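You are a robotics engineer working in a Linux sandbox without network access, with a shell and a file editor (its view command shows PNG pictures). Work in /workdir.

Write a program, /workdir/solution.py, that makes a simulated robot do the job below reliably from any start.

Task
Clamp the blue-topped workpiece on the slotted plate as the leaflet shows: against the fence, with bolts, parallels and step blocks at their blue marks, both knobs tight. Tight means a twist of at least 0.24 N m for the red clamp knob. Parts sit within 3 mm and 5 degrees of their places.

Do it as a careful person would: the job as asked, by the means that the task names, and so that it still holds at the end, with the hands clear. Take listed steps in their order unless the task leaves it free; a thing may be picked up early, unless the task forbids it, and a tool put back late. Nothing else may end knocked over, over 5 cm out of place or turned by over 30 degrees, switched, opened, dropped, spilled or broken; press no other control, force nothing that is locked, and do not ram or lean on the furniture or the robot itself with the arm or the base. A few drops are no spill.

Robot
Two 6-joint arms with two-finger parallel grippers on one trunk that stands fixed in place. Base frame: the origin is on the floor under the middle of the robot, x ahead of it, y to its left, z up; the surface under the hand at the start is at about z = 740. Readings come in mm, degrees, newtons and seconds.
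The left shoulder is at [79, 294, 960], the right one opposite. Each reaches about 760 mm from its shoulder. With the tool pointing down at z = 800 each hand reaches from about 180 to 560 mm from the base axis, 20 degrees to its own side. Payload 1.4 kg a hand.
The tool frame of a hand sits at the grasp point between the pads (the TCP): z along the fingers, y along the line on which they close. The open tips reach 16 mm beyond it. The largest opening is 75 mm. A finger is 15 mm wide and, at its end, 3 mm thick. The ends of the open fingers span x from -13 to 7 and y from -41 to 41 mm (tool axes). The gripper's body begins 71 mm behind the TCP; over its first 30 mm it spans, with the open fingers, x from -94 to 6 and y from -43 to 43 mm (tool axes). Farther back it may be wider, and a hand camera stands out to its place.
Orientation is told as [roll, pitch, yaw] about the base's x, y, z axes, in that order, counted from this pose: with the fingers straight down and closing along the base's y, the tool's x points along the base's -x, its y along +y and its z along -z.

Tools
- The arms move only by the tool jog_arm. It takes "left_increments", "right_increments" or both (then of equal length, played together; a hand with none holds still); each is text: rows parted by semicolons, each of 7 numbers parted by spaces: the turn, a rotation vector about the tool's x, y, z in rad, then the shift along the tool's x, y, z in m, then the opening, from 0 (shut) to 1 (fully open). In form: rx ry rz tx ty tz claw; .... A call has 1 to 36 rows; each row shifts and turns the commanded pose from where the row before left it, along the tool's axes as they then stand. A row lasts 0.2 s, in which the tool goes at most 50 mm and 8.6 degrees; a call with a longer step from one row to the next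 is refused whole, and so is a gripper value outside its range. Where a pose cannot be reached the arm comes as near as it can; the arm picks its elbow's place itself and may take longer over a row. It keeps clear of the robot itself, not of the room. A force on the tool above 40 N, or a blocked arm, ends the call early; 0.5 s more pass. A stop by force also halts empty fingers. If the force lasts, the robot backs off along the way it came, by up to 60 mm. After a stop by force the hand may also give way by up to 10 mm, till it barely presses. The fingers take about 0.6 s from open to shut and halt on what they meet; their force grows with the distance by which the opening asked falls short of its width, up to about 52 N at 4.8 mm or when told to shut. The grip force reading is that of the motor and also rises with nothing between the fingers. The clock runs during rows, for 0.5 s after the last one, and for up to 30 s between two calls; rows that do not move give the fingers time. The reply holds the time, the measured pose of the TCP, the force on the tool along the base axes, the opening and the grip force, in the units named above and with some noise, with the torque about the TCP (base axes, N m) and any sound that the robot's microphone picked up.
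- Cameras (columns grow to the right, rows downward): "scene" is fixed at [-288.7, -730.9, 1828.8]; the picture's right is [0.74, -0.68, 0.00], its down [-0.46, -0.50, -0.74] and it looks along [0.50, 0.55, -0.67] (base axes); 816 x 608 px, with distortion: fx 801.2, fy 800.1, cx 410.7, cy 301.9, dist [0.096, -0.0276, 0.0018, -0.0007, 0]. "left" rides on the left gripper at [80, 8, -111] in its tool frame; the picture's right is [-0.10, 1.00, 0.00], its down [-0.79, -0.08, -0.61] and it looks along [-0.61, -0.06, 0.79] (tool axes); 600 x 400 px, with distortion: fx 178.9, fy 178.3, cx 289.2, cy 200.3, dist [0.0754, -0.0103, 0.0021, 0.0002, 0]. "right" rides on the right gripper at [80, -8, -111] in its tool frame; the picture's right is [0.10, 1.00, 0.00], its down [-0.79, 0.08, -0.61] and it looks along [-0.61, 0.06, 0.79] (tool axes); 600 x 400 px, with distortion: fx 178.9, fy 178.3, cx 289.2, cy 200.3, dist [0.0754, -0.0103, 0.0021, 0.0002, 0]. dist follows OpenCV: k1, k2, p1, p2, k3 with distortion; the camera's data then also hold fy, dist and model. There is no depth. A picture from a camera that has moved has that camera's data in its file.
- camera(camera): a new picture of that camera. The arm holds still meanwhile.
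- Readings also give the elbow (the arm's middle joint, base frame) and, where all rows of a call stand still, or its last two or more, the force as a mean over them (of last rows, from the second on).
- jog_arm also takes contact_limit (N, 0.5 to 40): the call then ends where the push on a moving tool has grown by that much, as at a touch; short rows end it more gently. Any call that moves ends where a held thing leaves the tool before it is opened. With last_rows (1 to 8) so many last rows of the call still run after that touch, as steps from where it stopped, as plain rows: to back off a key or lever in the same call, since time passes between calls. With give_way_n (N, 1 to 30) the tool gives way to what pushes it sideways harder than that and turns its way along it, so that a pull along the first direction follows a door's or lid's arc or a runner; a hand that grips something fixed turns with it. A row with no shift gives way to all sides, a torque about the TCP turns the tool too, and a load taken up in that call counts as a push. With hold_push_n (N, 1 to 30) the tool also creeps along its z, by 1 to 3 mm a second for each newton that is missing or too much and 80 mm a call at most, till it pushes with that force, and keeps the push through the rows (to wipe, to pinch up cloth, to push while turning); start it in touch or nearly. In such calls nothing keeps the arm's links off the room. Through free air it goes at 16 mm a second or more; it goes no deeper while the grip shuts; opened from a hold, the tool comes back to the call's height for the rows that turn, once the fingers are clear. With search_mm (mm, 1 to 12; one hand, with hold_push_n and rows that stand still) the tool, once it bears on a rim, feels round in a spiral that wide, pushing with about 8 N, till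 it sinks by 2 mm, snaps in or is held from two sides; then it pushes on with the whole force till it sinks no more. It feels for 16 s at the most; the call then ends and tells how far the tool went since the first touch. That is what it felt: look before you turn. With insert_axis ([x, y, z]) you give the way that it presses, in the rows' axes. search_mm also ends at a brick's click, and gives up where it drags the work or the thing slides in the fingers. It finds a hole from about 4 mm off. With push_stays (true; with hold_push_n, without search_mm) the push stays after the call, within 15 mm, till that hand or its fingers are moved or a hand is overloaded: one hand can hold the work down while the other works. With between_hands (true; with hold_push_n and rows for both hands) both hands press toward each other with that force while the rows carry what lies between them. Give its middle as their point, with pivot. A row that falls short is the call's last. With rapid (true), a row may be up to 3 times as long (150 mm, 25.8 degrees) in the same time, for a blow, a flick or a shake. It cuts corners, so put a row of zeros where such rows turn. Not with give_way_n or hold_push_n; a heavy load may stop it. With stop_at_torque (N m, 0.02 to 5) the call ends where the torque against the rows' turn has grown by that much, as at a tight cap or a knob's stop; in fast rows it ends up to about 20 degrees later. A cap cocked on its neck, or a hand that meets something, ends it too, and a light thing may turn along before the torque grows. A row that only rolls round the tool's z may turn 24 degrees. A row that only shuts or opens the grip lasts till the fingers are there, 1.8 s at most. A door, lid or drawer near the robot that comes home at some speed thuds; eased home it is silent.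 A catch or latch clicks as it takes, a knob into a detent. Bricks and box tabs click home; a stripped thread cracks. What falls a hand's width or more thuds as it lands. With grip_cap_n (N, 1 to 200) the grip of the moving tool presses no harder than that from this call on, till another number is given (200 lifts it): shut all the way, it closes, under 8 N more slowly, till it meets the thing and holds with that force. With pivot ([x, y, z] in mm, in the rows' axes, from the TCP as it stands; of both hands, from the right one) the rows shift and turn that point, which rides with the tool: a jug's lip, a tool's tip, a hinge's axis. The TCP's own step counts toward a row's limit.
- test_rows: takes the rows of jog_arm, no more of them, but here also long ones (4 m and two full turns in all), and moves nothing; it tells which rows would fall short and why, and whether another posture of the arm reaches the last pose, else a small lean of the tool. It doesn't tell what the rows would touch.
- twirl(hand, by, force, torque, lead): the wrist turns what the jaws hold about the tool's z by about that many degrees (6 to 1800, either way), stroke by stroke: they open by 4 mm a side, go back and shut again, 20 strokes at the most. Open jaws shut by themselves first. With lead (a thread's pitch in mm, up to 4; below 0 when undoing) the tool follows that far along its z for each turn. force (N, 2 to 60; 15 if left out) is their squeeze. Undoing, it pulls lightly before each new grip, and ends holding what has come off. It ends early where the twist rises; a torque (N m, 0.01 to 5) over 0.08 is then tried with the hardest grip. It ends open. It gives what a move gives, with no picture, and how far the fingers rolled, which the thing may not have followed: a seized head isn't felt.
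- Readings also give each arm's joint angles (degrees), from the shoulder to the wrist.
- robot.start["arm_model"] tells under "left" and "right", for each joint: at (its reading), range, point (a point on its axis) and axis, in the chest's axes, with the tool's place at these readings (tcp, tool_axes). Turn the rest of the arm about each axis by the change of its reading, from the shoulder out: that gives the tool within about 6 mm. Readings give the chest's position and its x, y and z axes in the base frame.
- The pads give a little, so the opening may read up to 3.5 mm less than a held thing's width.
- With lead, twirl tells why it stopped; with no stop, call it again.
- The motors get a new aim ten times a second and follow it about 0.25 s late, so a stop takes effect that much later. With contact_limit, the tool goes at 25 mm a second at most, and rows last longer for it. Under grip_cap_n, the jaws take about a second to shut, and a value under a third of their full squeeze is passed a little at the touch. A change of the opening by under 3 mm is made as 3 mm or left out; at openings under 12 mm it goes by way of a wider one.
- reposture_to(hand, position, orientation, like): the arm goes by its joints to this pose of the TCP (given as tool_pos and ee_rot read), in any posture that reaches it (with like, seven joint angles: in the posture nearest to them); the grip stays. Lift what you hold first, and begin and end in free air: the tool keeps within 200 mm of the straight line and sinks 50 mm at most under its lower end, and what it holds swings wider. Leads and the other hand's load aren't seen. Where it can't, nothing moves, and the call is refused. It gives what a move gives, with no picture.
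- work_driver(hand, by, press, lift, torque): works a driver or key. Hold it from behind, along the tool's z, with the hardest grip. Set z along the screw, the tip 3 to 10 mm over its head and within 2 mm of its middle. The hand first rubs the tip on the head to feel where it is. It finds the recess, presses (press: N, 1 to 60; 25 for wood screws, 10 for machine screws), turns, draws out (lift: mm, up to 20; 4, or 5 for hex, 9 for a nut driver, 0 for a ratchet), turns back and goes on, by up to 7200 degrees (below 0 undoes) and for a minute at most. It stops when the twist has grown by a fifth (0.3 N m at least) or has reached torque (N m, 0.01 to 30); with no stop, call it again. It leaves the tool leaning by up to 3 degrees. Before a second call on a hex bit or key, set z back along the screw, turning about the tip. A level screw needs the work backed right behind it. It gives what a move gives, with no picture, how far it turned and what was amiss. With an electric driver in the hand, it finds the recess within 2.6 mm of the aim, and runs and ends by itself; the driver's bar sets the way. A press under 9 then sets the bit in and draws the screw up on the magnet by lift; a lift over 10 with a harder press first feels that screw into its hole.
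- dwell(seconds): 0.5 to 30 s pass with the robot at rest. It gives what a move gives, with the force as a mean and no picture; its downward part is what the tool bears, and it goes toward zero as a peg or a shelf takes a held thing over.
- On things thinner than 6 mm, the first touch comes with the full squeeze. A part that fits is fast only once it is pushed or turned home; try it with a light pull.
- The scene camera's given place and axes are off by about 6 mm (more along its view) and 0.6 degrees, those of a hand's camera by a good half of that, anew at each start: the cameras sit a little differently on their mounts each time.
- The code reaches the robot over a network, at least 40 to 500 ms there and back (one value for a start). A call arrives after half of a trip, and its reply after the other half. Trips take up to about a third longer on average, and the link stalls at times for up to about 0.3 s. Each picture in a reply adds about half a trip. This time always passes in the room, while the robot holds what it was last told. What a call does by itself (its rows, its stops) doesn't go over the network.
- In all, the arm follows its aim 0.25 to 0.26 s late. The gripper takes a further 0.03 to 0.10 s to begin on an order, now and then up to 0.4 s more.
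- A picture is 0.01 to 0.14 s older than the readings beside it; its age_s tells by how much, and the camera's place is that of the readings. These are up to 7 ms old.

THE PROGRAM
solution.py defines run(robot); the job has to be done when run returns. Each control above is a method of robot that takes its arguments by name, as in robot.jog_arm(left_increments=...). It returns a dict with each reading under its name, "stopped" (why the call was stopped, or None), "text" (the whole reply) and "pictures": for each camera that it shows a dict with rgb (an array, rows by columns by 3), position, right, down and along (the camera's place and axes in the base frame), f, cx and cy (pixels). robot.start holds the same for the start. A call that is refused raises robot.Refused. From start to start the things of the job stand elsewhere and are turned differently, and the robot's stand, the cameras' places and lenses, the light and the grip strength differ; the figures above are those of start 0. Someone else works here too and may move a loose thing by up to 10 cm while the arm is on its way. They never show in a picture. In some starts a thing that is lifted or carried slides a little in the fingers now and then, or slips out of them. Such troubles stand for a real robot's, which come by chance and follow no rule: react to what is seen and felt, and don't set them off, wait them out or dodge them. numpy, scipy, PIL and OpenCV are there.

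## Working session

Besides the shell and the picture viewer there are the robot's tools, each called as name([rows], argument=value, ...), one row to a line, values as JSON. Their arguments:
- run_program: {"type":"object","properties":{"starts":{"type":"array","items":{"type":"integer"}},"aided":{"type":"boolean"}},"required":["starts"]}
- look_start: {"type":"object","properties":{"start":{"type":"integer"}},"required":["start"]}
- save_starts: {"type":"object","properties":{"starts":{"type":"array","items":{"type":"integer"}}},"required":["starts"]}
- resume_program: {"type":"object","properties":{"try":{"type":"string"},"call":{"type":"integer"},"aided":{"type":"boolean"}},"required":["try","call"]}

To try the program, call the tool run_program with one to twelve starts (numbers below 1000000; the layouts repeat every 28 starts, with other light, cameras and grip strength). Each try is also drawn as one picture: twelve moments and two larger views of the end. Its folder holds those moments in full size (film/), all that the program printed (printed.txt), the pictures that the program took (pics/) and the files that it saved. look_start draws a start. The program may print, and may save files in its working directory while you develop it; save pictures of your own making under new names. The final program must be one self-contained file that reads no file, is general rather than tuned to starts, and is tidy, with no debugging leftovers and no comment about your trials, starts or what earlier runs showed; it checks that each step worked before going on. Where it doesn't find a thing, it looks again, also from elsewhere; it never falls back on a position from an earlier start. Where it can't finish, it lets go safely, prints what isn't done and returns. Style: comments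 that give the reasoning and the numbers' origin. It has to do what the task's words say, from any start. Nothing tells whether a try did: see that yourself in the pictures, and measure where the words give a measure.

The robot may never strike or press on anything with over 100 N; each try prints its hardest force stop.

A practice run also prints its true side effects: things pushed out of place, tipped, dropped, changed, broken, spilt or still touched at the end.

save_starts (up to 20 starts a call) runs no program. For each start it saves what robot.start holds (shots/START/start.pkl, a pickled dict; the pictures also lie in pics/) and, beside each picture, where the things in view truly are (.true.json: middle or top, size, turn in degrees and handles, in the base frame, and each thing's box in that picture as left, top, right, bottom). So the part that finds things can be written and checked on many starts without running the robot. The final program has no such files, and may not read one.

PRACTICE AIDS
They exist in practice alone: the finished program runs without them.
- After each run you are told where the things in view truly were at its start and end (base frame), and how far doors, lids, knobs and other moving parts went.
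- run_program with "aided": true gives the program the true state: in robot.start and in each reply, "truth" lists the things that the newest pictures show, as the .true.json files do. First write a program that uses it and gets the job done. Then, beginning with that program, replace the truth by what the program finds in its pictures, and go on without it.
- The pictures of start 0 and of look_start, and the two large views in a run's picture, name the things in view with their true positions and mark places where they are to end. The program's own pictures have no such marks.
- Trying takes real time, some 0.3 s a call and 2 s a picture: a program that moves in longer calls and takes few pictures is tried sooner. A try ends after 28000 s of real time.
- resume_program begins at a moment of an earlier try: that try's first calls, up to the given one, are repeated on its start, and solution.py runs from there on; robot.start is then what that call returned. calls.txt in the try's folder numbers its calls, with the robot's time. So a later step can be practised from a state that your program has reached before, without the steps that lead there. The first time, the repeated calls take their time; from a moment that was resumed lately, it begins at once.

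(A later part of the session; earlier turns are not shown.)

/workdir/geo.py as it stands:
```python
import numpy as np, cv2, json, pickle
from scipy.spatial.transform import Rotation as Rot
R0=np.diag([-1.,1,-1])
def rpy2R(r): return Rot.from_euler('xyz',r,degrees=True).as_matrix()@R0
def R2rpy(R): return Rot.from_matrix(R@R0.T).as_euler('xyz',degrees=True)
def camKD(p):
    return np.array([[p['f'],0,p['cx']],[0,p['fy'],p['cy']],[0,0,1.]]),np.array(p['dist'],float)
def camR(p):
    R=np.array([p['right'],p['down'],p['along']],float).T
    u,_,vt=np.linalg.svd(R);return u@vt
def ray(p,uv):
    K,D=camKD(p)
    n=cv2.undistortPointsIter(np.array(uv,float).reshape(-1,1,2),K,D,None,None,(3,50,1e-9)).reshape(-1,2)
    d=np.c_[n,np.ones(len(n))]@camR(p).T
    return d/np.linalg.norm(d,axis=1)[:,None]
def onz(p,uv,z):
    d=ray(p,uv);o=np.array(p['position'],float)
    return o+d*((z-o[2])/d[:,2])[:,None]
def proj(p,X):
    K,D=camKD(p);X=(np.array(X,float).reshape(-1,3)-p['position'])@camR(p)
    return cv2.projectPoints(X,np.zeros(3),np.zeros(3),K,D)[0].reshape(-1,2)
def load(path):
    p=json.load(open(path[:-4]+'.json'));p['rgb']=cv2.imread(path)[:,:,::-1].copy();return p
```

```bash
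cd /workdir && cat src/40_vision* src/45_finder*
```

```text
# ---------------------------------------------------------------- pictures and edge fitting

class View:
    """A picture with its camera's pose and the solids (with poses) that may block its sight."""

    def __init__(self, picture, pose, blockers=()):
        self.rgb = picture["rgb"].astype(np.float32)
        self.brown = np.zeros(3)  # the table's log_colour for this camera
        self.focal = np.array([picture["f"], picture["fy"]])
        self.centre = np.array([picture["cx"], picture["cy"]])
        self.distortion = np.array(picture["dist"], float)
        self.pose = pose
        self.blockers = list(blockers)

    @property
    def eye(self):
        return self.pose[:3, 3]

    def project(self, points):
        local = (points - self.eye) @ self.pose[:3, :3]
        x, y = np.moveaxis(local[..., :2] / np.maximum(local[..., 2:], 1e-3), -1, 0)
        k1, k2, p1, p2, _ = self.distortion
        # The lens polynomial folds back far outside the picture, so it is cut off there.
        r2 = np.minimum(x * x + y * y, 5)
        gain = 1 + k1 * r2 + k2 * r2 * r2
        bent = [x * gain + 2 * p1 * x * y + p2 * (r2 + 2 * x * x),
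                y * gain + 2 * p2 * x * y + p1 * (r2 + 2 * y * y)]
        pixels = np.stack(bent, -1) * self.focal + self.centre
        return np.where((r2 < 5)[..., None], pixels, -999.0)

    def colours(self, pixels):
        """Colours at a two-dimensional array of pixel positions."""
        return cv2.remap(self.rgb, pixels.astype(np.float32), None, cv2.INTER_LINEAR,
                         borderMode=cv2.BORDER_REPLICATE)

    def painted(self, points, paint):
        colour = log_colour(self.colours(self.project(points))) - self.brown
        return paint(*np.moveaxis(colour, -1, 0)).astype(np.float32)

    def frames(self, pixels):
        return ((pixels > 4) & (pixels < np.array(self.rgb.shape[1::-1]) - 5)).all(-1)

    def sees(self, points, others=()):
        """Which points lie inside the picture with nothing in front of them."""
        seen = self.frames(self.project(points))
        rays = unit(points - self.eye)
        for solid, pose in self.blockers + list(others):
            middle = apply(pose, solid.middle[None])[0] - self.eye
            close = seen & (middle @ middle - (rays @ middle) ** 2 < solid.radius ** 2)
            if close.any():
                back = inv(pose)
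                seen[close] = ~solid.hides(apply(back, points[close]), apply(back, self.eye[None])[0])
        return seen


class Profiles:
    """Edge strength across each visible edge point of a shape, within `reach` pixels."""

    STEP = 0.5

    def __init__(self, views, shape, pose, reach, others):
        self.offsets = np.arange(-reach, reach + 0.01, self.STEP)
        parts = [self.sample(view, shape, pose, others) for view in views]
        self.strength, self.slope, self.outline = (np.concatenate(p) for p in zip(*parts))

    def sample(self, view, shape, pose, others):
        rows, outline = shape.edges(apply(inv(pose), view.eye[None])[0])
        points = apply(pose, rows[:, :3])
        seen = view.sees(points, others)
        rows, outline, points = rows[seen], outline[seen], points[seen]
        if not len(rows):
            return np.zeros((0, len(self.offsets))), np.zeros((0, 6)), outline
        pixels = view.project(points)
        tangent = unit(view.project(points + 0.1 * rows[:, 3:6] @ pose[:3, :3].T) - pixels)
        normal = tangent[:, ::-1] * [-1, 1]
        moved = [view.project(apply(pose @ twist(e), rows[:, :3])) for e in np.eye(6) * 0.01]
        slope = ((np.array(moved) - pixels) * normal).sum(-1).T / 0.01
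        wider = np.arange(-4, len(self.offsets) + 4) * self.STEP + self.offsets[0]
        line = pixels[:, None] + normal[:, None] * wider[:, None]
        c = sum(view.colours(line + aside * tangent[:, None]) for aside in (-0.9, 0, 0.9)) / 3
        step = (c[:, 2:-6] + c[:, 3:-5] - c[:, 5:-3] - c[:, 6:-2]) / 2
        ridge = 2 * c[:, 4:-4] - c[:, :-8] - c[:, 8:]
        tint, stroke = rows[:, None, 6:9], rows[:, 9, None, None] > 0
        tinted = (np.where(stroke, ridge, step) * tint).sum(-1)
        strength = np.where(tint.any(-1), tinted, norm(step, axis=-1) / 1.5)
        # Whatever a typical place along the profiles shows is grain, not edge.
        strength = np.maximum(strength - np.percentile(abs(strength), 40), 0)
        return strength, slope, outline

    def best_step(self, basis, mean, rng):
        """The step (in units of `basis`) that lays the most edge points on edges.

        Random trials, drawn ever closer round the best ones, avoid the nearest wrong edge.
        """
        some = rng.permutation(len(self.slope))[:250]
        score = self.strength[some] / (self.strength[some] + 15)
        slope, spread = self.slope[some] @ basis / self.STEP, np.eye(basis.shape[1])
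        centre, count = mean.copy(), len(self.offsets)
        for blur in (3.0, 2.0, 1.2, 0.7):
            soft = cv2.GaussianBlur(score, (0, 1), blur)
            trials = centre + rng.standard_normal((1200, len(mean))) @ spread
            trials[0] = 0
            at = (trials @ slope.T + count / 2).astype(int).clip(0, count - 1)
            value = soft[np.arange(len(some)), at].mean(1) - 0.003 * ((trials - mean) ** 2).sum(1)
            elite = trials[np.argsort(-value)[:25]]
            centre = elite[:8].mean(0)
            spread = np.linalg.cholesky(np.cov(elite.T) + 1e-6 * np.eye(len(mean))).T
        return centre

    def peaks(self):
        """For each point the offset of the best edge near it, and a weight from 0 to 1."""
        s = self.strength
        crest = (s[:, 1:-1] >= s[:, :-2]) & (s[:, 1:-1] > s[:, 2:])
        merit = crest * np.sqrt(s[:, 1:-1]) * np.exp(-0.25 * self.offsets[1:-1] ** 2)
        best, rows = merit.argmax(1) + 1, np.arange(len(s))
        before, top, after = (s[rows, best + k] for k in (-1, 0, 1))
        within = 0.5 * (before - after) / np.minimum(before - 2 * top + after, -1e-3)
        weight = crest[rows, best - 1] * ((top - 3) / 15).clip(0, 1)
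        return self.offsets[best] + self.STEP * within.clip(-1, 1), weight


class Fit:
    """The pose at which a shape's edges lie on those of the pictures.

    The columns of `basis` are the one-sigma twists by which the guess may be off. `support` is
    the share of the outline that found an edge, `count` the number of outline points in sight
    and `information` the inverse covariance of the result.
    """

    EDGE_NOISE = 0.8  # px; far above the scatter of a point, as neighbours err together

    def __init__(self, views, shape, guess, basis, others=()):
        self.pose, self.support, self.count = guess, 0.0, 0
        self.information = np.zeros((6, 6))
        step = np.zeros(basis.shape[1])
        rng = np.random.default_rng(0)
        found = Profiles(views, shape, guess, 2, others)
        if len(found.slope) < 8:
            return
        reach = np.percentile(norm(found.slope @ basis, axis=1), 80)
        while reach > 1.0:
            found = Profiles(views, shape, self.pose, min(round(2.5 * reach) + 2, 40), others)
            if len(found.slope) < 8:
                return
            share = reach / np.percentile(norm(found.slope @ basis, axis=1), 80)
            step += share * found.best_step(basis * share, np.zeros(len(step)), rng)
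            self.pose, reach = guess @ twist(basis @ step), reach / 3
        for _ in range(3):
            found = Profiles(views, shape, self.pose, 3, others)
            if len(found.slope) < 8:
                return
            offset, weight = found.peaks()
            slope, change = found.slope @ basis, np.zeros(len(step))
            for scale in (1.5, 1.0, 0.6, 0.5):
                trust = weight / (1 + ((offset - slope @ change) / scale) ** 2) ** 2
                weighted = slope.T * trust / self.EDGE_NOISE ** 2
                change = np.linalg.solve(weighted @ slope + np.eye(len(step)),
                                         weighted @ offset - step)
            step += change
            self.pose = guess @ twist(basis @ step)
        hit = np.sqrt(weight) * np.exp(-((offset - slope @ change) / 0.8) ** 2)
        self.count = int(found.outline.sum())
        self.support = hit[found.outline].sum() / max(self.count, 8)
        self.information = (found.slope.T * trust) @ found.slope / self.EDGE_NOISE ** 2


# ---------------------------------------------------------------- finding things

def level_grid(x, y, cell, height):
    x, y = np.meshgrid(np.arange(*x, cell), np.arange(*y, cell), indexing="ij")
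    return np.stack([x, y, np.full(x.shape, height)], -1).astype(float)


def mosaic(views, points, paint, others=()):
    """Mean paint at a sheet of points, the nearer views weighing more, and the total weight."""
    total, weight = np.zeros((2,) + points.shape[:2], np.float32)
    for view in views:
        distance = norm(points - view.eye, axis=-1)
        near = distance < 480
        near[near] = view.sees(points[near], others)
        share = near * (200 / distance) ** 2
        total += share * view.painted(points, paint)
        weight += share
    return total / np.maximum(weight, 1e-6), weight


def pattern_poses(image, points, pattern, headings):
    """For each heading the pose where a flat pattern(x, y) best fits the image; best first."""
    cell = points[1, 0, 0] - points[0, 0, 0]
    sheet = level_grid((-240, 241), (-240, 241), cell, 0)
    found = []
    for heading in headings:
        x, y, _ = np.moveaxis(apply(turn(Z, -heading), sheet), -1, 0)
        match = cv2.filter2D(image, -1, pattern(x, y).astype(np.float32),
                             borderType=cv2.BORDER_CONSTANT)
        best = np.unravel_index(match.argmax(), match.shape)
        found.append((match[best], shift(*points[best]) @ turn(Z, heading)))
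    return [pose for _, pose in sorted(found, key=lambda item: -item[0])]


def plate_guesses(view):
    """Likely poses of the plate, from its pattern of red slots and pockets in a bright frame."""
    def pattern(x, y):
        x, y = abs(x), abs(y)
        sunk = (y > LAND_END) | (x < SLOT_HALF) | (abs(x - SLOT_PITCH) < SLOT_HALF)
        return (2.5 * (sunk & (x < RIM_X) & (y < RIM_Y))
                - ((x < RIM_X + RIM_WIDTH) & (y < RIM_Y + RIM_WIDTH)))

    points = level_grid((-260, 300), (-400, 400), 2.5, 0)
    red, weight = mosaic([view], points, lambda red, blue, light: red)
    red = np.where(weight > 0, red - np.median(red[weight > 0]), 0).clip(-0.3, 0.3)
    return pattern_poses(red, points, pattern, range(-24, 25, 4))[:4]


def table_brown(views):
    """The table's colour in a camera, from the strip that runs round the plate."""
    points = level_grid((-160, 190), (-200, 300), 8, TABLE).reshape(-1, 3)
    colours = [view.colours(view.project(points[view.sees(points, [(PLATE, np.eye(4))])])[None])[0]
               for view in views]
    return np.median(log_colour(np.vstack(colours)), 0)


def flat_doubt(pose, sideways, heading, height=0.5, lean=0.2):
    """A basis for Fit, for something that lies on a level surface."""
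    return np.kron(np.eye(2), pose[:3, :3].T) * [sideways, sideways, height, lean, lean, heading]


def best_fit(views, shape, guesses, basis):
    fits = [Fit(views, shape, guess, basis) for guess in guesses]
    return max(fits, key=lambda fit: fit.support * min(fit.count, 300))


def pale_outline(views, height, margin, headings):
    """The pose of something paler than the table; margin(x, y) is the distance outside its edge."""
    def pattern(x, y):
        distance = margin(x, y)
        return -np.sign(distance) * (abs(distance) < 9)

    points = level_grid((TABLE_FRONT, 300), (-480, TABLE_LEFT), 3, height)
    light, weight = mosaic(views, points, lambda red, blue, light: light, [(PLATE, np.eye(4))])
    seen = (weight > 0).astype(np.float32)
    around = cv2.GaussianBlur(light, (0, 0), 4) / (cv2.GaussianBlur(seen, (0, 0), 4) + 1e-6)
    # Clipping lets a long faint edge count for more than a short glaring one.
    return pattern_poses(seen * (light - around).clip(-0.08, 0.08), points, pattern, headings)[0]


def find_board(views):
    best = pale_outline(views, TABLE + 8, lambda x, y: np.maximum(abs(x) - 150, abs(y) - 62),
                        range(-90, 90, 3)) @ shift(z=-8)
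    return best_fit(views, BOARD, best @ turns(2), flat_doubt(best, 3, 1.5))


def find_leaflet(views):
    """The leaflet's pose, from the foot of its 436 mm wide sheet."""
    return pale_outline(views, TABLE, lambda x, y: np.where(x < 15, np.maximum(-x, abs(y) - 218), 99),
                        range(-12, 13))


class Window:
    """How much of a paint one view shows on a small screen that stands at `centre` and faces it."""

    SIZE = 72

    def __init__(self, view, centre, half, paint, others):
        self.eye, self.centre, self.cell = view.eye, centre, 2 * half / self.SIZE
        self.ahead = unit(centre - view.eye)
        right = unit(np.cross(view.pose[:3, 1], self.ahead))
        self.axes = np.array([right, np.cross(self.ahead, right)])
        steps = (np.indices((self.SIZE,) * 2)[::-1].transpose(1, 2, 0) - self.SIZE // 2) * self.cell
        points = centre + steps @ self.axes
        # Only what is well in front of the screen can hide the part.
        nearer = points[::2, ::2].reshape(-1, 3)
        nearer = nearer + 0.4 * half * unit(view.eye - nearer)
        coarse = view.sees(nearer, others).reshape(self.SIZE // 2, -1)
        self.open = np.kron(coarse, np.ones((2, 2))).astype(np.float32)
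        self.paint = view.painted(points, paint)

    def silhouette(self, pieces, pose):
        """The screen's cells that the pieces cover, and a band round them."""
        inside = np.zeros((self.SIZE,) * 2, np.uint8)
        for piece in pieces:
            rays = apply(pose, piece) - self.eye
            spots = rays @ self.axes.T / (rays @ self.ahead)[:, None] * norm(self.centre - self.eye)
            corners = ((spots / self.cell + self.SIZE // 2) * 16).astype(np.int32)
            cv2.fillConvexPoly(inside, cv2.convexHull(corners), 1, shift=4)
        band = cv2.dilate(inside, np.ones((7, 7), np.uint8)) - inside
        return inside.astype(np.float32), band.astype(np.float32)

    def contrast(self, pieces, pose):
        """Paint inside the silhouette less paint around it, and the share that is in sight."""
        inside, band = self.silhouette(pieces, pose)
        seen = [(area * self.open).sum() + 1 for area in (inside, band)]
        means = [(area * self.open * self.paint).sum() / n for area, n in zip((inside, band), seen)]
        return means[0] - means[1], (seen[0] - 1) / (inside.sum() + 1)

    def slide(self, pieces, pose):
        """The best contrast within 10 cells of the pose, and the pose moved there on its level."""
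        inside, band = self.silhouette(pieces, pose)
        template = inside / (inside.sum() + 1) - band / (band.sum() + 1)
        image = np.pad(self.open * (self.paint - 0.3), 10)
        _, score, _, best = cv2.minMaxLoc(cv2.matchTemplate(image, template, cv2.TM_CCORR))
        ray = self.centre - self.eye + (np.array(best) - 10) * self.cell @ self.axes
        moved = self.eye + ray * (self.centre - self.eye)[2] / min(ray[2], -1) - self.centre
        return score, shift(*moved) @ pose


class Sighting:
    """A guess at a part's pose, refined and scored in the views that show it best."""

    def __init__(self, views, kind, guess, basis, others):
        self.views = views = closest_views(views, kind.middle(guess), others)
        self.fit = Fit(views, kind.solid, guess, basis, others)
        self.kind, self.pose, self.middle = kind, self.fit.pose, kind.middle(self.fit.pose)
        self.contrast = paint_contrast(views, kind, self.pose, others)
        self.score = self.contrast + self.fit.support


def closest_views(views, point, others, count=3):
    around = point + 8 * np.vstack([np.eye(3), -np.eye(2, 3)])
    ranked = sorted((norm(view.eye - point) / view.sees(around, others).mean().clip(1e-3), i)
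                    for i, view in enumerate(views))
    return [views[i] for cost, i in ranked[:count] if cost < min(600, 2.2 * ranked[0][0])]


def paint_contrast(views, kind, pose, others):
    patch = kind.patch(pose)
    centre = apply(pose, np.vstack(patch)).mean(0)
    results = [Window(view, centre, 1.2 * kind.solid.radius + 4, kind.paint, others).contrast(patch, pose)
               for view in views]
    return sum(c * share for c, share in results) / max(sum(share for _, share in results), 0.6)


def paint_spots(views, kind, points, others, count):
    """Places on a sheet of points where a blot of the kind's paint stands out."""
    image, weight = mosaic(views, points, kind.paint, others)
    width = np.sort(np.ptp(kind.solid.corners, axis=0))[1] / (points[1, 0, 0] - points[0, 0, 0])
    blots = cv2.GaussianBlur(image, (0, 0), width / 3) - cv2.GaussianBlur(image, (0, 0), width)
    peak = (blots >= cv2.dilate(blots, np.ones((7, 7), np.uint8))) & (blots > 0.05) & (weight > 0)
    return points[peak][np.argsort(-blots[peak])[:count]]


def pose_guesses(views, kind, ground, others, spots):
    """Poses on the sheet of points `ground` whose silhouettes fit the kind's paint; best first."""
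    guesses = []
    for rest in kind.rests:
        patch = kind.patch(rest)
        offset = apply(rest, np.vstack(patch)).mean(0)
        alike = (rest @ kind.symmetry @ inv(rest))[:, 2, 2] > 0.99
        headings = np.arange(0, 360 / alike.sum(), 9)
        for spot in paint_spots(views, kind, ground + [0, 0, offset[2]], others, spots):
            for view in closest_views(views, spot, others, 1):
                window = Window(view, spot, 1.2 * kind.solid.radius + 8, kind.paint, others)
                poses = shift(*spot) @ turn(Z, headings) @ shift(*-offset) @ rest
                scores, poses = map(np.array, zip(*[window.slide(patch, pose) for pose in poses]))
                scores *= (scores >= np.roll(scores, 1)) & (scores >= np.roll(scores, -1))
                for i in np.argsort(-scores)[:min(2, (scores > 0.25).sum())]:
                    near = closest_views(views, kind.middle(poses[i]), others)
                    guesses.append((paint_contrast(near, kind, poses[i], others), poses[i]))
    return [pose for _, pose in sorted(guesses, key=lambda guess: -guess[0])]


def find(views, kind, ground, others, spots, expected=()):
    """Sightings of parts of a kind, each at a place of its own; the best first."""
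    guesses = [*expected, *pose_guesses(views, kind, ground, others, spots)[:4 + 2 * spots]]
    sightings = [Sighting(views, kind, pose, flat_doubt(pose, 2.5, 4, 2), others) for pose in guesses]
    apart = []
    for sighting in sorted(sightings, key=lambda sighting: -sighting.score):
        if all(norm(sighting.middle - other.middle) > 16 for other in apart):
            apart.append(sighting)
    return apart
```

```bash
cd /workdir && cat src/50_arm* src/60_bench*
```

```text
# ---------------------------------------------------------------- where a hand truly is

def gravity_load(q):
    """Rough torques (N m) that the arm's weight puts on shoulder, elbow and wrist."""
    upper, lower, hand = np.moveaxis(np.radians(np.cumsum(q[..., 1:4], -1)), -1, 0)
    wrist = 1.8 * np.sin(hand)
    elbow = wrist + 5.4 * np.sin(lower - 0.24)
    return np.stack([elbow + 9.3 * np.sin(upper), elbow, wrist], -1)


class Calibration:
    """Kalman filter for the difference between an arm's readings and its true pose.

    Every picture that shows the plate or the fingers refines it. What the model leaves
    unexplained goes into a local term, which fades as the joints move on.
    """

    BASE, OFFSET, CAMERA = slice(0, 6), slice(6, 12), slice(12, 18)
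    SAG, LASH, LOCAL = slice(18, 21), slice(21, 27), slice(27, 33)
    LOCAL_SPREAD = np.array([0.07, 0.07, 0.07, 0.12, 0.12, 0.12])
    FLOOR = np.diag([0.1, 0.1, 0.1, 0.03, 0.03, 0.03]) ** 2  # no picture is trusted beyond this
    ROUGH_PLATE = shift(430, 0, 740 - TABLE)

    def __init__(self, side):
        self.side = side
        self.state = np.zeros(33)
        self.state[self.SAG] = 0.05, 0.02, 0.25
        self.state[self.LASH] = -0.12, 0, 0, 0, -0.05, 0
        self.covariance = np.diag(np.r_[
            200, 200, 10, 0.3, 0.3, 3,
            0.3, 1.5, 1.5, 3, 3, 3,
            2, 2, 4.5, 0.3, 0.3, 0.3,
            0.03, 0.05, 0.15,
            0.08, 0.02, 0.02, 0.03, 0.05, 0.05,
            self.LOCAL_SPREAD] ** 2)

    def base(self, state=None):
        return twist((self.state if state is None else state)[self.BASE]) @ inv(self.ROUGH_PLATE)

    def mount(self, state=None):
        state = self.state if state is None else state
        return CAMERA_MOUNT[self.side] @ twist(state[self.CAMERA])

    def error(self, q, play, state):
        sag = np.zeros(np.shape(q))
        sag[..., 1:4] = state[self.SAG] * gravity_load(q)
        return state[self.OFFSET] + state[self.LOCAL] + state[self.LASH] * play + sag

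    def tool(self, q, play=0, state=None):
        state = self.state if state is None else state
        return self.base(state) @ forward(q + self.error(q, play, state), self.side)

    def joints(self, tool, play=0):
        """The readings at which the tool truly is at the given pose or poses."""
        true = backward(inv(self.base()) @ tool, self.side)
        return true - self.error(true - self.error(true, play, self.state), play, self.state)

    def fade(self, travel):
        keep = np.ones(len(self.state))
        keep[self.LOCAL] = np.exp(-travel / 80)
        self.state *= keep
        self.covariance *= np.outer(keep, keep)
        fresh = (1 - keep[self.LOCAL] ** 2) * self.LOCAL_SPREAD ** 2
        self.covariance[self.LOCAL, self.LOCAL] += np.diag(fresh)

    def doubt(self, predict):
        """One-sigma twists of a predicted pose, as the columns of a matrix."""
        slope = jacobian(predict, self.state)
        return np.linalg.cholesky(slope @ self.covariance @ slope.T + self.FLOOR)

    def absorb(self, predict, pose, information):
        """Take in a measured pose; `predict` gives that pose for any state."""
        noise = inv(information + 1e-4 * np.eye(6)) + self.FLOOR
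        state = self.state
        for _ in range(3):
            slope = jacobian(predict, state)
            gain = self.covariance @ slope.T @ inv(slope @ self.covariance @ slope.T + noise)
            miss = untwist(inv(predict(state)) @ pose) + slope @ (state - self.state)
            state = self.state + gain @ miss
        self.state = state
        self.covariance = self.covariance - gain @ slope @ self.covariance
        self.covariance = (self.covariance + self.covariance.T) / 2


# ---------------------------------------------------------------- driving an arm

class Arm:
    """Drives one arm in joint space, making up for the friction in its joints.

    A joint stays put until its command leads by about FRICTION, and then moves in jerks of a
    few tenths of a degree. So moves add that lead, and `settle` trims what is left.
    """

    FRICTION = np.array([0.27, 0.76, 0.45, 0.45, 0.38, 0.37])
    JERK = 0.1
    # The elbow is no use for trimming: near full reach it turns far for little effect.
    SUBSETS = grid([0, 1], [0, 1], [0], [0, 1], [0, 1], [0, 1])[1:].astype(bool)

    def __init__(self, robot, name):
        self.robot, self.name = robot, name
        self.side = 1 if name == "left" else -1
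        self.model = Calibration(self.side)
        self.q, self.play = None, np.zeros(6)
        self.read(robot.start)
        self.command = self.q.copy()
        self.lead = np.zeros(6)  # from -1 to 1: which way each joint's friction is taken up
        self.bias = np.zeros(6)  # what the command needs besides, mostly for weight
        self.claw = min(self.opening / MAX_OPENING, 1.0)
        self.load, self.hold = None, None  # the thing in the fingers and its pose there

    def read(self, reply):
        self.reply = reply
        self.opening = reply[self.name + "_grip_width"]
        # The joint angles are rounded to 0.1 degrees; the tool's pose tells them more finely.
        q = np.delete(reply[self.name + "_joint angles"], 2)
        pose = shift(*reply[self.name + "_tool_pos"])
        pose[:3, :3] = Rotation.from_euler("xyz", reply[self.name + "_ee_rot"], True).as_matrix()
        self.note(self.refine(q, pose @ FINGERS_DOWN, 30))

    def refine(self, q, pose, stiffness):
        weight = np.array([10, 10, 10, 18, 18, 18])
        slope = jacobian(lambda x: forward(x, self.side), q) * weight[:, None]
        miss = untwist(inv(forward(q, self.side)) @ pose) * weight
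        return q + np.linalg.solve(slope.T @ slope + stiffness ** 2 * np.eye(6), slope.T @ miss)

    def note(self, q):
        if self.q is not None:
            self.model.fade(abs(q - self.q).sum())
            self.play = (self.play + (q - self.q) / 0.15).clip(-1, 1)
        self.q = q

    @property
    def tool(self):
        return self.model.tool(self.q, self.play)

    def joints(self, tool):
        return self.model.joints(tool, self.play)

    def steps(self, path):
        poses = forward(np.array(path), self.side)
        return untwist(inv(poses[:-1]) @ poses[1:])

    def send(self, commands, **limits):
        """Play rows of joint commands; False if the robot cut them short."""
        path = [self.command]
        for command, step in zip(commands, self.steps([self.command, *commands])):
            # A row may go 50 mm and 8.6 degrees.
            parts = int(max(norm(step[:3]) / 46, norm(step[3:]) / 8)) + 1
            path += list(np.linspace(path[-1], command, parts + 1)[1:])
        for first in range(1, len(path), 36):
            chunk = path[first:first + 36]
            steps = self.steps([self.command, *chunk])
            rows = [[*np.radians(step[3:]), *step[:3] / 1000, self.claw] for step in steps]
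            text = "; ".join(" ".join(f"{number:.8f}" for number in row) for row in rows)
            self.read(self.robot.jog_arm(**{self.name + "_increments": text}, **limits))
            self.command = np.array(chunk[-1])
            if self.reply["stopped"]:
                self.command, self.lead = self.q.copy(), np.zeros(6)
                return False
        return True

    def synchronise(self):
        """Make the robot's commanded pose a known one again; the hand must be in free air."""
        pose = forward(self.q, self.side)
        angles = Rotation.from_matrix((pose @ FINGERS_DOWN)[:3, :3]).as_euler("xyz", True)
        self.command, self.lead = self.q.copy(), np.zeros(6)
        self.read(self.robot.reposture_to(hand=self.name, position=pose[:3, 3].tolist(),
                                          orientation=angles.tolist()))

    def rows(self, waypoints, step):
        """Joint commands through the waypoints, at most `step` mm or step / 5 degrees a row."""
        path = [self.q]
        for goal in waypoints:
            start = path[-1]
            moves = self.steps(np.linspace(start, goal, 9))
            size = max(norm(moves[:, :3], axis=1).max(), 5 * norm(moves[:, 3:], axis=1).max())
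            path += list(np.linspace(start, goal, int(8 * size / step) + 2)[1:])
        commands = []
        for before, after in zip(path, path[1:]):
            self.lead = (self.lead + (after - before) / 0.15).clip(-1, 1)
            commands.append(after + self.bias + self.lead * self.FRICTION)
        return commands

    def follow(self, waypoints, step=30, free=True, **limits):
        """Go through joint waypoints. Moves in free air also teach the bias."""
        commands = self.rows(waypoints, step)
        done = self.send(commands + commands[-1:], **limits)
        if done and free:
            miss = waypoints[-1] - self.q
            if abs(miss).max() > 4:
                # The robot has cut a row short to keep clear of itself.
                self.synchronise()
                return False
            self.bias += 0.7 * miss
        return done

    def line(self, goal, step=12, **options):
        """Go straight to a tool pose."""
        start = self.tool
        move = untwist(inv(start) @ goal)
        shares = np.linspace(0, 1, int(norm(move * [1, 1, 1, 3, 3, 3]) / 12) + 2)[1:]
        path = self.joints(np.array([start @ twist(move * share) for share in shares]))
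        path = path[joint_room(path) > 0]
        return len(path) == len(shares) and self.follow(path, step, **options)

    def miss(self, goal, point):
        """Shift of a point of the tool, and turn, that would bring the tool to `goal`."""
        now = self.tool
        turned = untwist(goal @ inv(now))[3:]
        return np.r_[apply(goal, point[None])[0] - apply(now, point[None])[0], turned]

    def settle(self, goal, slack, point=np.zeros(3), tries=6, free=True):
        """Trim the joints until a point of the tool is within `slack` (a twist) of the goal.

        Each joint that is moved adds a jerk's worth of scatter, so the fewest and gentlest
        joints that can take up the error are used.
        """
        for _ in range(tries):
            miss = self.miss(goal, point) / slack
            if abs(miss).max() < 1:
                return True
            axes = np.kron(np.eye(2), self.tool[:3, :3])
            slope = axes @ jacobian(lambda q: self.model.tool(q, self.play) @ shift(*point), self.q)
            slope /= np.array(slack)[:, None]
            options = []
            for used in self.SUBSETS:
                change = np.zeros(6)
                few = slope[:, used]
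                change[used] = np.linalg.solve(few.T @ few + np.eye(used.sum()), few.T @ miss)
                scatter = (few ** 2).sum() * self.JERK ** 2
                options.append((((miss - slope @ change) ** 2).sum() + scatter, change))
            change = min(options, key=lambda option: option[0])[1].clip(-2, 2)
            lead = np.where(change == 0, self.lead, np.sign(change))
            # Coming from rest, a joint needs less lead than after a long move.
            aim = self.command + 0.85 * change + 0.6 * (lead - self.lead) * self.FRICTION
            self.lead = lead
            if not self.send([aim, aim]):
                return False
            if free:
                self.bias += 0.3 * (aim - self.q - lead * self.FRICTION - self.bias)
        return abs(self.miss(goal, point) / slack).max() < 1

    def grip(self, opening, **limits):
        """Set the fingers' opening and give them time to get there."""
        self.claw = float(np.clip(opening / MAX_OPENING, 0, 1))
        return self.send([self.command] * 2, **limits)

    def picture(self):
        picture = self.robot.camera(camera=self.name)["pictures"][self.name]
        self.note(self.refine(self.q, camera_pose(picture) @ inv(CAMERA_MOUNT[self.side]), 2))
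        return picture


def camera_pose(picture):
    pose = shift(*picture["position"])
    axes = np.c_[picture["right"], picture["down"], picture["along"]]
    pose[:3, :3] = Rotation.from_matrix(axes).as_matrix()
    return pose


# ---------------------------------------------------------------- room for the hand

class Relief:
    """Height map of the bench in 1 mm cells, to tell how much room a hand has.

    A hand that is above the map can also be lifted straight out.
    """

    CORNER, SIZE = np.array([-450, -600]), (850, 1250)
    MARGINS = np.array([0, 1, 2, 3, 5, 8, 12, 20])

    def __init__(self, base, things):
        x, y = np.indices(self.SIZE) + self.CORNER[:, None, None]
        height = np.full(self.SIZE, TABLE, np.float32)
        # The leaflet leans back by 30 degrees behind the plate.
        behind = (y > LEAFLET_Y[0]) & (y < LEAFLET_Y[1])
        height = np.where(behind, np.maximum(height, TABLE + (x - LEAFLET_X) * 1.73), height)
        # The beam that carries the arms: x < 150, |y| < 410, z < 900 in the base frame.
        origin = base[:3, 3]
        height[(x < origin[0] + 150) & (abs(y - origin[1]) < 410)] = origin[2] + 900
        height = height.astype(np.float32)
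        for solid, pose in things:
            self.stamp(height, solid, pose)
        discs = [cv2.getStructuringElement(cv2.MORPH_ELLIPSE, (2 * m + 1,) * 2) if m < 6
                 else np.ones((int(1.7 * m) | 1,) * 2, np.uint8) for m in self.MARGINS]
        self.maps = np.stack([cv2.dilate(height, disc) for disc in discs], -1)

    def stamp(self, height, solid, pose):
        for piece, planes in zip(solid.pieces, solid.planes):
            corners = apply(pose, piece)[:, :2] - self.CORNER
            low = np.floor(corners.min(0)).astype(int).clip(0, self.SIZE)
            high = np.ceil(corners.max(0) + 1).astype(int).clip(0, self.SIZE)
            cells = grid(np.arange(low[0], high[0]), np.arange(low[1], high[1]))
            planes = planes @ inv(pose)
            level = (cells + self.CORNER) @ planes[:, :2].T + planes[:, 3]
            rise = np.where(abs(planes[:, 2]) < 1e-4, 1e-4, planes[:, 2])
            top = np.where(rise > 0, -level / rise, 1e6).min(1)
            bottom = np.where(rise < 0, -level / rise, -1e6).max(1)
            i, j = cells[top > bottom].astype(int).T
            height[i, j] = np.maximum(height[i, j], top[top > bottom])

    def room(self, points, headroom):
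        """Sideways room (mm) of each set of points; -1 if one lacks `headroom` below it."""
        cells = np.rint(points[..., :2] - self.CORNER).astype(int).clip(0, np.subtract(self.SIZE, 1))
        above = points[..., 2:] > self.maps[cells[..., 0], cells[..., 1]] + headroom
        return np.r_[-1, self.MARGINS][above.all(-2).sum(-1)]

    def hand_room(self, tools, opening, headroom=1.0):
        """Sideways room of the whole hand at each pose. The body is modelled more coarsely
        than the fingers, so it is given 6 mm more all round."""
        finger = FINGER_SKIN + [0, opening / 2, 0]
        fingers = np.vstack([finger, finger * [1, -1, 1]])
        room = self.room(apply(tools, BODY_SKIN), headroom + 6)
        room = np.where(room == self.MARGINS[-1], room, room - 6)
        open_ = room >= 0
        room[open_] = np.minimum(room[open_], self.room(apply(tools[open_], fingers), headroom))
        return room
```

```bash
cd /workdir && cat src/70_eyes* exp/e4.py exp/log.py exp/truth.py build.py
```

```text
# ---------------------------------------------------------------- looking and getting about

PARKED = np.array([-35.0, 0.0, 100.0, 75.0, 90.0, -30.0])  # out to the arm's own side


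def hand_poses(headings, tilts):
    """Tool orientations with level closing axis: turned about z, then the fingers tipped forward."""
    pairs = grid(headings, tilts)
    return turn(Z, pairs[:, 0]) @ FINGERS_DOWN @ turn(Y, -pairs[:, 1]), pairs


def comfort(q):
    """A cost that grows near the joints' limits; infinite where the arm has no room to trim,
    is nearly straight, or brings the hand's camera close to its own foot or upper arm."""
    room = np.minimum(joint_room(q), np.nan_to_num(q[..., 2], nan=0) - 25)
    q = np.nan_to_num(q) * [0, 1, 1, 1, 1, 1]
    camera = (forward(q, 1) @ CAMERA_MOUNT[1])[..., :3, 3] - SHOULDER - [SHOULDER_OFFSET, 0, 0]
    upper_arm = turn(Y, q[..., 1])[..., :3, 2]
    nearest = upper_arm * (camera * upper_arm).sum(-1, keepdims=True).clip(-60, UPPER_ARM)
    return np.where((room > 3) & (norm(camera - nearest, axis=-1) > 95),
                    8 / np.maximum(room, 3), np.inf)


class Eyes:
    """The two arms, what is known to lie on the bench, and the means to look at it."""

    def __init__(self, robot):
        self.robot = robot
        self.arms = [Arm(robot, "left"), Arm(robot, "right")]
        self.things = []

    def solids(self, but=()):
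        return [(t.kind.solid, t.pose) for t in self.things if t.pose is not None and t not in but]

    def relief(self, arm, but=()):
        return Relief(arm.model.base(), [(PLATE, np.eye(4))] + self.solids(but))

    def snap(self, arm, search=False):
        """Take a picture and, where it shows enough of the plate, calibrate the arm by it."""
        picture, model = arm.picture(), arm.model

        def plate_in_camera(state):
            return inv(model.tool(arm.q, arm.play, state) @ model.mount(state))

        def view():
            blockers = hand_blockers(arm.tool, arm.opening)
            return View(picture, inv(plate_in_camera(model.state)), blockers)

        others = self.solids() + ([(arm.load.kind.solid, arm.tool @ arm.hold)] if arm.load else [])
        first = view()
        if search:
            loose = np.diag([6, 6, 10, 3, 3, 2.0])
            fits = [Fit([first], PLATE_MARKS, guess, loose) for guess in plate_guesses(first)]
            fit = max(fits, key=lambda f: f.support * f.count)
            fit = Fit([first], PLATE_MARKS, fit.pose, loose)
        else:
            fit = Fit([first], PLATE_MARKS, np.eye(4), 1.5 * model.doubt(plate_in_camera), others)
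        locked = fit.count > 150 and fit.support > 0.5
        if locked:
            model.absorb(plate_in_camera, inv(first.pose) @ fit.pose, fit.information)
        result = view()
        result.locked, result.plate = locked, fit
        return result

    def see_fingers(self, arm):
        """Find how the camera sits on its mount, from the fingers' outline."""
        model = arm.model

        def hand_in_camera(state):
            return inv(model.mount(state))

        view = View(arm.picture(), model.mount())
        basis = 1.5 * model.doubt(hand_in_camera)
        fit = Fit([view], finger_marks(arm.opening), np.eye(4), basis)
        if fit.support > 0.5:
            model.absorb(hand_in_camera, inv(view.pose) @ fit.pose, fit.information)
        return fit.support > 0.5

    def travel(self, arm, goal):
        """Go to the joint angles `goal`, rising on the way as far as the bench demands."""
        other = self.arms[arm is self.arms[0]]
        if abs(other.q - PARKED).max() > 10 and goal is not PARKED:
            self.travel(other, PARKED)
        relief = self.relief(arm)
        for rise in (0, 3, 6, 10, 15, 22, 30):
            # Leaning the upper arm back lifts the hand wherever it is; the wrist keeps its pitch.
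            ends = np.array([arm.q, goal])
            tops = ends + np.outer(rise * np.ones(2), [0, -1, 0, 1, 0, 0])
            tops[:, 3] = np.minimum(tops[:, 3], np.maximum(ends[:, 3], 82))
            count = int(abs(tops[1] - tops[0]).max() / 2) + 3
            tools = arm.model.tool(np.linspace(*tops, count))
            room = relief.hand_room(tools, arm.opening, 10)
            if arm.load:
                skin = apply(arm.hold, arm.load.kind.skin)
                room = np.minimum(room, relief.room(apply(tools, skin), 10))
            if room.min() >= 8:
                break
        return arm.follow([*tops, goal] if rise else [goal], 34)

    def viewpoint(self, arm, point, distance, radius=40, heading=None, tilt=0, avoid=()):
        """Joint angles from which the camera sees `point` clear of the fingers, or None.

        The view is as steep as the reach allows, and differs from the directions in `avoid`.
        """
        poses, pairs = hand_poses(np.arange(-180, 180, 15), np.arange(-30, 61, 10))
        # Between the picture's upper edge and the fingertips there are 44 degrees of free sight.
        half = min(np.degrees(np.arctan(radius / distance)), 21)
        down = np.tan(np.radians(np.linspace(half - 5, 35 - half, 3)))
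        rays = unit(np.array([(-x, y, 1) for x in down for y in (-0.45, 0, 0.45)]))
        mount = arm.model.mount()[:3, 3]
        tools = np.repeat(poses, len(rays), 0)
        pairs, rays = np.repeat(pairs, len(rays), 0), np.tile(rays, (len(poses), 1))
        sight = np.einsum("nij,nj->ni", tools[:, :3, :3], rays)
        tools[:, :3, 3] = point - distance * sight - tools[:, :3, :3] @ mount
        q = arm.joints(tools)
        cost = comfort(q) + abs(np.nan_to_num(q) - arm.q).max(1) / 120 + abs(rays[:, 1])
        cost += abs(np.degrees(np.arccos(-sight[:, 2].clip(-1, 1))) - tilt) / 15
        if heading is not None:
            cost += abs((pairs[:, 0] - heading + 180) % 360 - 180) / 20
        for direction in avoid:
            cost += 4 * np.exp(-(norm(sight - direction, axis=1) / 0.35) ** 2)
        best = np.argsort(cost)[:min(300, np.isfinite(cost).sum())]
        best = best[self.relief(arm).hand_room(tools[best], arm.opening, 22) >= 12]
        return q[best[0]] if len(best) else None

    def look(self, arm, point, distance=190, **wishes):
        for extra in (0, 30, 70, 130):
            q = self.viewpoint(arm, np.array(point, float), distance + extra, **wishes)
            if q is not None:
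                self.travel(arm, q)
                return self.snap(arm)
        return None

    def calibrate(self, arm):
        """Find the plate, then learn the arm's errors from views of it all round."""
        other = self.arms[arm is self.arms[0]]
        other.follow([PARKED], 34)
        for x, y in ((330, 130), (300, 40), (380, 200), (260, 130)):
            pose = shift(x, arm.side * y, 965) @ FINGERS_DOWN
            arm.follow([backward(pose, arm.side)], 34)
            arm.synchronise()
            for opening in (25, MAX_OPENING):
                arm.grip(opening)
                self.see_fingers(arm)
            if self.snap(arm, search=True).locked:
                break
        else:
            raise Unfinished("the slotted plate was not found")
        views = []
        for heading, tilt, distance in ((0, 20, 270), (-25, 35, 250), (-60, 20, 230),
                                        (35, 15, 220), (-20, 50, 200)):
            view = self.look(arm, (0, 0, 0), distance, heading=heading * arm.side, tilt=tilt)
            if view and not view.locked:
                view = self.snap(arm, search=True)
            views.append(view)
        return views


class Unfinished(Exception):
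    """The job cannot be carried on; the message tells why."""
def run(robot):
    E=Eyes(robot);tags=[];seen={}
    cam=robot.camera
    def note(tr):
        for t in tr: seen[t['name'],tuple(t['centre'])]=t
    note(robot.start['truth'])
    try:
      for arm in E.arms:
        for v in E.calibrate(arm):
            if v: tags.append((v.n,'cal',None))
        o=plate_origin(arm.model.base())
        E.things=[Thing(Kind('x',Solid(box(-200,190,-450,450,TABLE,58))),np.eye(4))]
        pts=[(-140,40),(-130,230),(0,280),(150,250),(140,70)] if arm.side==1 else [(-140,-120),(-140,-310),(-20,-280),(110,-290),(100,-170)]
        for p in pts:
            v=E.look(arm,(*p,TABLE),230,radius=90)
            if v: tags.append((v.n,'survey',np.array([*p,TABLE])));note(arm.reply.get('truth',[]))
        E.things=true_things(seen.values(),o)
        for t in E.things:
            if (t.kind in(WORKPIECE,PARALLEL,BLOCK,STRAP))==(arm.side==1):
                p=apply(t.pose,t.kind.solid.middle[None])[0]
                v=E.look(arm,p,130,tilt=35,radius=t.kind.solid.radius)
                if v: tags.append((v.n,t.kind.name,p))
        if arm.side==-1:
            v=E.look(arm,(240,-130,14),110,tilt=60,radius=50)
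            if v: tags.append((v.n,'leaflet',None))
        E.things=[]
    finally: dump(truth=list(seen.values()),tags=tags)
import pickle, builtins, time as _time
_f=open('dbg.txt','w')
np.set_printoptions(precision=2,suppress=True,linewidth=220)
def dbg(*a): builtins.print(*a,file=_f,flush=True)
SNAPS=[];_n=[0]
_pic=Arm.picture
def _picture(self):
    _n[0]+=1;return _pic(self)
Arm.picture=_picture
_snap=Eyes.snap
def _snapw(self,arm,**kw):
    v=_snap(self,arm,**kw);v.n=_n[0]
    SNAPS.append(dict(n=_n[0],name=arm.name,pose=v.pose,tool=arm.tool,opening=arm.opening,base=arm.model.base(),q=arm.q,play=arm.play,locked=v.locked,hold=arm.hold,load=arm.load and arm.load.kind.name,things=[(t.kind.name,t.pose) for t in self.things]))
    dbg('  snap',_n[0],arm.name[0],'t=%.0f'%arm.reply['time_s'],'plate n=%d s=%.2f'%(v.plate.count,v.plate.support),untwist(inv(v.pose)@v.plate.pose@v.pose)[:3].round(1),untwist(v.plate.pose).round(1))
    return v
Eyes.snap=_snapw
def dump(**kw): pickle.dump(dict(snaps=SNAPS,**kw),open('log.pkl','wb'))
_send=Arm.send
def _sendw(self,commands,**kw):
    ok=_send(self,commands,**kw);extra=[l for l in self.reply['text'].split('\n') if not l.startswith(('left_','right_','time_s','chest','left joints allow','right joints allow')) and l.strip()]
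    if not ok or extra or abs(self.q-commands[-1]).max()>4: dbg('  !! send',self.name,ok,self.reply['stopped'],(self.q-commands[-1]),self.q,extra,self.reply[self.name+'_force'],'t=%.0f'%self.reply['time_s'])
    return ok
Arm.send=_sendw
NAMES={'blue-topped workpiece':WORKPIECE,'short parallel':PARALLEL,'tall step block':BLOCK,'strap clamp':STRAP,'stop fence':FENCE,'slot bolt':BOLT,'thick washer':WASHER,'red clamp knob':KNOB}
def plate_origin(base):
    o=inv(base)[:3,3];return np.array([round(o[0]/50)*50,round((o[1]-40)/50)*50+40,740-TABLE])
def true_things(truth,origin):
    out=[]
    for t in truth:
        if t['name'] in NAMES:
            k=NAMES[t['name']];th=Thing(k,shift(*(np.array(t['centre'])-origin))@turn(Z,t['yaw'])@shift(*-k.solid.middle));th.tilt=t.get('tilt',0);out.append(th)
    return out
import sys,glob
src=''.join(open(f).read() for f in sorted(glob.glob('/workdir/src/*.py')))
for f in sys.argv[1:]: src+='\n\n'+open(f).read()
compile(src,'solution.py','exec')
open('/workdir/solution.py','w').write(src)
```

```bash
cd /workdir && cat dev.py ds.py t_find.py t_close.py; ls runs shots | head -80; ls runs/016_start31 runs/016_start31/* | head -60
```

```text
import glob,pickle,json,time,sys
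exec(compile(''.join(open(f).read() for f in sorted(glob.glob('/workdir/src/*.py'))),'src','exec'))
from geo import load
from mont import mont
np.set_printoptions(precision=2,suppress=True,linewidth=200)
def draw(view,items,crop=None,k=4,others=(),raw=False):
    """items: [(shape,pose)]; returns BGR crop around the first item"""
    P=[]
    for shape,pose in items:
        rows,out=shape.edges(apply(inv(pose),view.eye[None])[0]);p=apply(pose,rows[:,:3]);s=view.sees(p,others);P.append((view.project(p[s]),out[s]))
    if crop is None or np.isscalar(crop):
        u=P[0][0] if len(P[0][0]) else np.array([[300,200.]]);c=(u.min(0)+u.max(0))/2;r=crop or max(30,(u.max(0)-u.min(0)).max()/2+12)
        k=k if crop else 200/r;crop=(c[0]-r,c[1]-r,c[0]+r,c[1]+r)
    M=np.array([[k,0,-crop[0]*k],[0,k,-crop[1]*k]],float)
    im=cv2.warpAffine(view.rgb,M,(int((crop[2]-crop[0])*k),int((crop[3]-crop[1])*k)),flags=cv2.INTER_CUBIC).clip(0,255)
    im=(255*(im/255)**.75).astype('u1')[:,:,::-1].copy()
    if not raw:
      for u,out in P:
        for x,o in zip(u*k+M[:,2],out): cv2.circle(im,tuple(int(v*16) for v in x),12,(0,255,0) if o else (0,255,255),-1,cv2.LINE_AA,4)
    return im
def runviews(run):
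    L=pickle.load(open(f'/workdir/runs/{run}/log.pkl','rb'))
    files=sorted((f for f in glob.glob(f'/workdir/runs/{run}/pics/*.png') if not f.split('/')[-1].startswith('000_')),key=lambda f:int(f.split('/')[-1].split('_')[0]))
    S={s['n']:s for s in L['snaps']}
    def get(n):
        s=S[n];v=View(load(files[n-1]),s['pose'],hand_blockers(s['tool'],s['opening']));v.info=s;v.file=files[n-1];return v
    return L,get
def zoom(v,p,half,out=400,up=True):
    """virtual upright pinhole view centred on world point p, covering +-half mm"""
    z=unit(p-v.eye);x=unit(np.cross(z,[0,0,1.]));y=np.cross(z,x);g=(np.arange(out)-out/2+.5)/out*2*half
    P=p+g[None,:,None]*x+g[:,None,None]*y
    im=cv2.remap(v.rgb,v.project(P).astype('f4'),None,cv2.INTER_CUBIC).clip(0,255)
    def to(Q):
        d=Q-v.eye;d=d/(d@z)[:,None]*((p-v.eye)@z);return np.c_[d@x,d@y]/(2*half)*out+out/2-.5
    return (255*(im/255)**.75).astype('u1')[:,:,::-1].copy(),to
def over(v,p,half,items,out=400,others=()):
    im,to=zoom(v,p,half,out)
    for shape,pose in items:
        rows,o=shape.edges(apply(inv(pose),v.eye[None])[0]);P=apply(pose,rows[:,:3]);s=v.sees(P,others)
        for x,k in zip(to(P[s]),o[s]): cv2.circle(im,tuple(int(a*16) for a in x),14,(0,255,0) if k else (0,255,255),-1,cv2.LINE_AA,4)
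    return im
def plane(v,o,ex,ey,rx,ry,k=10,tick=5):
    """rectify onto the plane o+a*ex+b*ey (b up), with ticks"""
    a=np.arange(rx[0],rx[1],1/k)+.5/k;b=np.arange(ry[1],ry[0],-1/k)-.5/k
    P=np.array(o,float)+a[None,:,None]*np.array(ex,float)+b[:,None,None]*np.array(ey,float)
    im=cv2.remap(v.rgb,v.project(P).astype('f4'),None,cv2.INTER_CUBIC).clip(0,255)
    im=(255*(im/255)**.6).astype('u1')[:,:,::-1].copy()
    for x in np.arange(np.ceil(rx[0]/tick)*tick,rx[1],tick):
        for y in np.arange(np.ceil(ry[0]/tick)*tick,ry[1],tick):
            c=(int((x-rx[0])*k),int((ry[1]-y)*k));cv2.drawMarker(im,c,(0,255,255) if x and y else (0,0,255),cv2.MARKER_CROSS,5,1)
        if x%(2*tick)==0: cv2.putText(im,'%g'%x,(int((x-rx[0])*k)-6,im.shape[0]-3),0,.4,(0,255,0),1)
    for y in np.arange(np.ceil(ry[0]/tick)*tick,ry[1],tick): cv2.putText(im,'%g'%y,(0,int((ry[1]-y)*k)+4),0,.4,(0,255,0),1)
    return im
from dev import *
import dev
exec(open('/workdir/exp/truth.py').read())
RUNS=[31,37,40,44,46,48,51,53,54]
def dataset(r):
    L,get=runviews(f'016_start{r}')
    o=np.mean([inv(s['base'])[:3,3] for s in (L['snaps'][10],L['snaps'][-1])],0)
    o=plate_origin(inv(shift(*o)))
    V={}
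    for n,k,p in L['tags']: v=get(n);v.n=n;v.point=p;V.setdefault(k,[]).append(v)
    return V,true_things(L['truth'],o),L,o
from ds import *
import sys
def prep(r):
    V,T,L,o=dataset(r);views=V['cal']+V['survey']
    for name in('left','right'):
        b=table_brown([v for v in V['cal'] if v.info['name']==name])
        for vs in V.values():
            for v in vs:
                if v.info['name']==name: v.brown=b
    return V,T,L,o,views
if __name__=='__main__':
  KINDS=[k for k in (WORKPIECE,PARALLEL,BLOCK,STRAP,FENCE,BOLT,WASHER,KNOB) if len(sys.argv)<3 or k.name[:3] in sys.argv[2]]
  for r in eval(sys.argv[1]):
    V,T,L,o,views=prep(r);t0=time.time()
    B=find_board(V['survey']);t1=time.time();F=find_leaflet(V['survey'])
    tr={t['name']:(np.array(t['centre'])-o,t['yaw']) for t in L['truth']}
    print(r,'board %.2f'%B.support,untwist(B.pose)[[0,1,5]],tr.get('clamping kit board')[0][:2],'leaf',untwist(F)[[0,1,5]],tr.get('milling setup leaflet'))
    others=[(PLATE,np.eye(4)),(LEAFLET,F)]
    g=level_grid((TABLE_FRONT,330),(-480,TABLE_LEFT),2.5,TABLE);loc=apply(inv(B.pose),g);g[...,2]+=8*((abs(loc[...,0])<150)&(abs(loc[...,1])<62))
    for kind in KINDS:
        t0=time.time();S=find(V['survey'],kind,g,others);out=[]
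        for s in S[:3 if kind in(WORKPIECE,FENCE) else 4]:
            t=min((t for t in T if t.kind is kind),key=lambda t:norm(t.middle-kind.middle(s.pose)));e=kind.gap(t.pose,s.pose)
            out.append('%.2f+%.2f '%(s.contrast,s.fit.support)+('[%.0f %.0f%s]'%(norm(e[:3]),norm(e[3:]),' T%d'%t.tilt if t.tilt else '') if norm(e[:3])<20 else 'X(%d,%d)'%tuple(kind.middle(s.pose)[:2])))
        print('    %-10s %.1fs'%(kind.name,time.time()-t0),' | '.join(out))
from t_find import *
KINDS=(WORKPIECE,PARALLEL,BLOCK,STRAP,FENCE,BOLT,WASHER,KNOB)
R={}
for r in eval(sys.argv[1]):
    V,T,L,o,views=prep(r)
    B=find_board(V['survey']);F=find_leaflet(V['survey'])
    fixed=[(PLATE,np.eye(4)),(LEAFLET,F),(BOARD,B.pose)]
    def ground(c,h):
        g=level_grid((c[0]-h,c[0]+h),(c[1]-h,c[1]+h),2.5,TABLE);loc=apply(inv(B.pose),g);g[...,2]+=8*((abs(loc[...,0])<150)&(abs(loc[...,1])<62));return g
    for kind in KINDS:
        for v in V[kind.name]:
            t=min((t for t in T if t.kind is kind),key=lambda t:norm(t.middle-v.point))
            others=fixed+[(u.kind.solid,u.pose) for u in T if u is not t]
            exp=[B.pose@p for p in BOARD_PLACES.get(kind,[])];exp=[p for p in exp if norm(kind.middle(p)-t.middle)<30]
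            t0=time.time();S=find([v],kind,ground(t.middle,50),others,2,exp)
            s=S[0] if S else None
            if s: e=kind.gap(t.pose,s.pose);R.setdefault(kind.name,[]).append('%d:%.2f+%.2f[%.0f %.0f%s%s]'%(r,s.contrast,s.fit.support,norm(e[:3]),norm(e[3:]),' T%d'%t.tilt if t.tilt else '','' if v.info['locked'] else ' u'))
            else: R.setdefault(kind.name,[]).append('%d:none'%r)
for k,v in R.items(): print(k,' '.join(v))
runs:
002_start1
004_start0
005_start1
006_start1
007_start13
007_start2
008_start12
008_start16
008_start18
008_start25
008_start3
008_start9
009_start1
010_start13
010_start2
011_start1
011_start12
012_start5
013_start7
014_start2
015_start2
016_start28
016_start31
016_start37
016_start40
016_start44
016_start46
016_start48
016_start51
016_start53
016_start54

shots:
0
1
10
11
12
13
14
15
16
17
18
19
2
20
21
22
23
24
25
26
27
3
4
5
6
7
8
9
runs/016_start31/calls.txt
runs/016_start31/dbg.txt
runs/016_start31/film.png
runs/016_start31/log.pkl
runs/016_start31/printed.txt
runs/016_start31/solution.py

runs/016_start31:
calls.txt
dbg.txt
film
film.png
log.pkl
pics
printed.txt
solution.py

runs/016_start31/film:
00_0s.png
01_13s.png
02_30s.png
03_36s.png
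04_53s.png
05_65s.png
06_78s.png
07_91s.png
08_105s.png
09_110s.png
10_125s.png
11_135s.png

runs/016_start31/pics:
000_left.json
000_left.png
000_right.json
000_right.png
000_scene.json
000_scene.png
006_left.json
006_left.png
008_left.json
008_left.png
009_left.json
009_left.png
012_left.json
012_left.png
014_left.json
014_left.png
016_left.json
016_left.png
019_left.json
019_left.png
021_left.json
021_left.png
024_left.json
024_left.png
026_left.json
026_left.png
029_left.json
029_left.png
```

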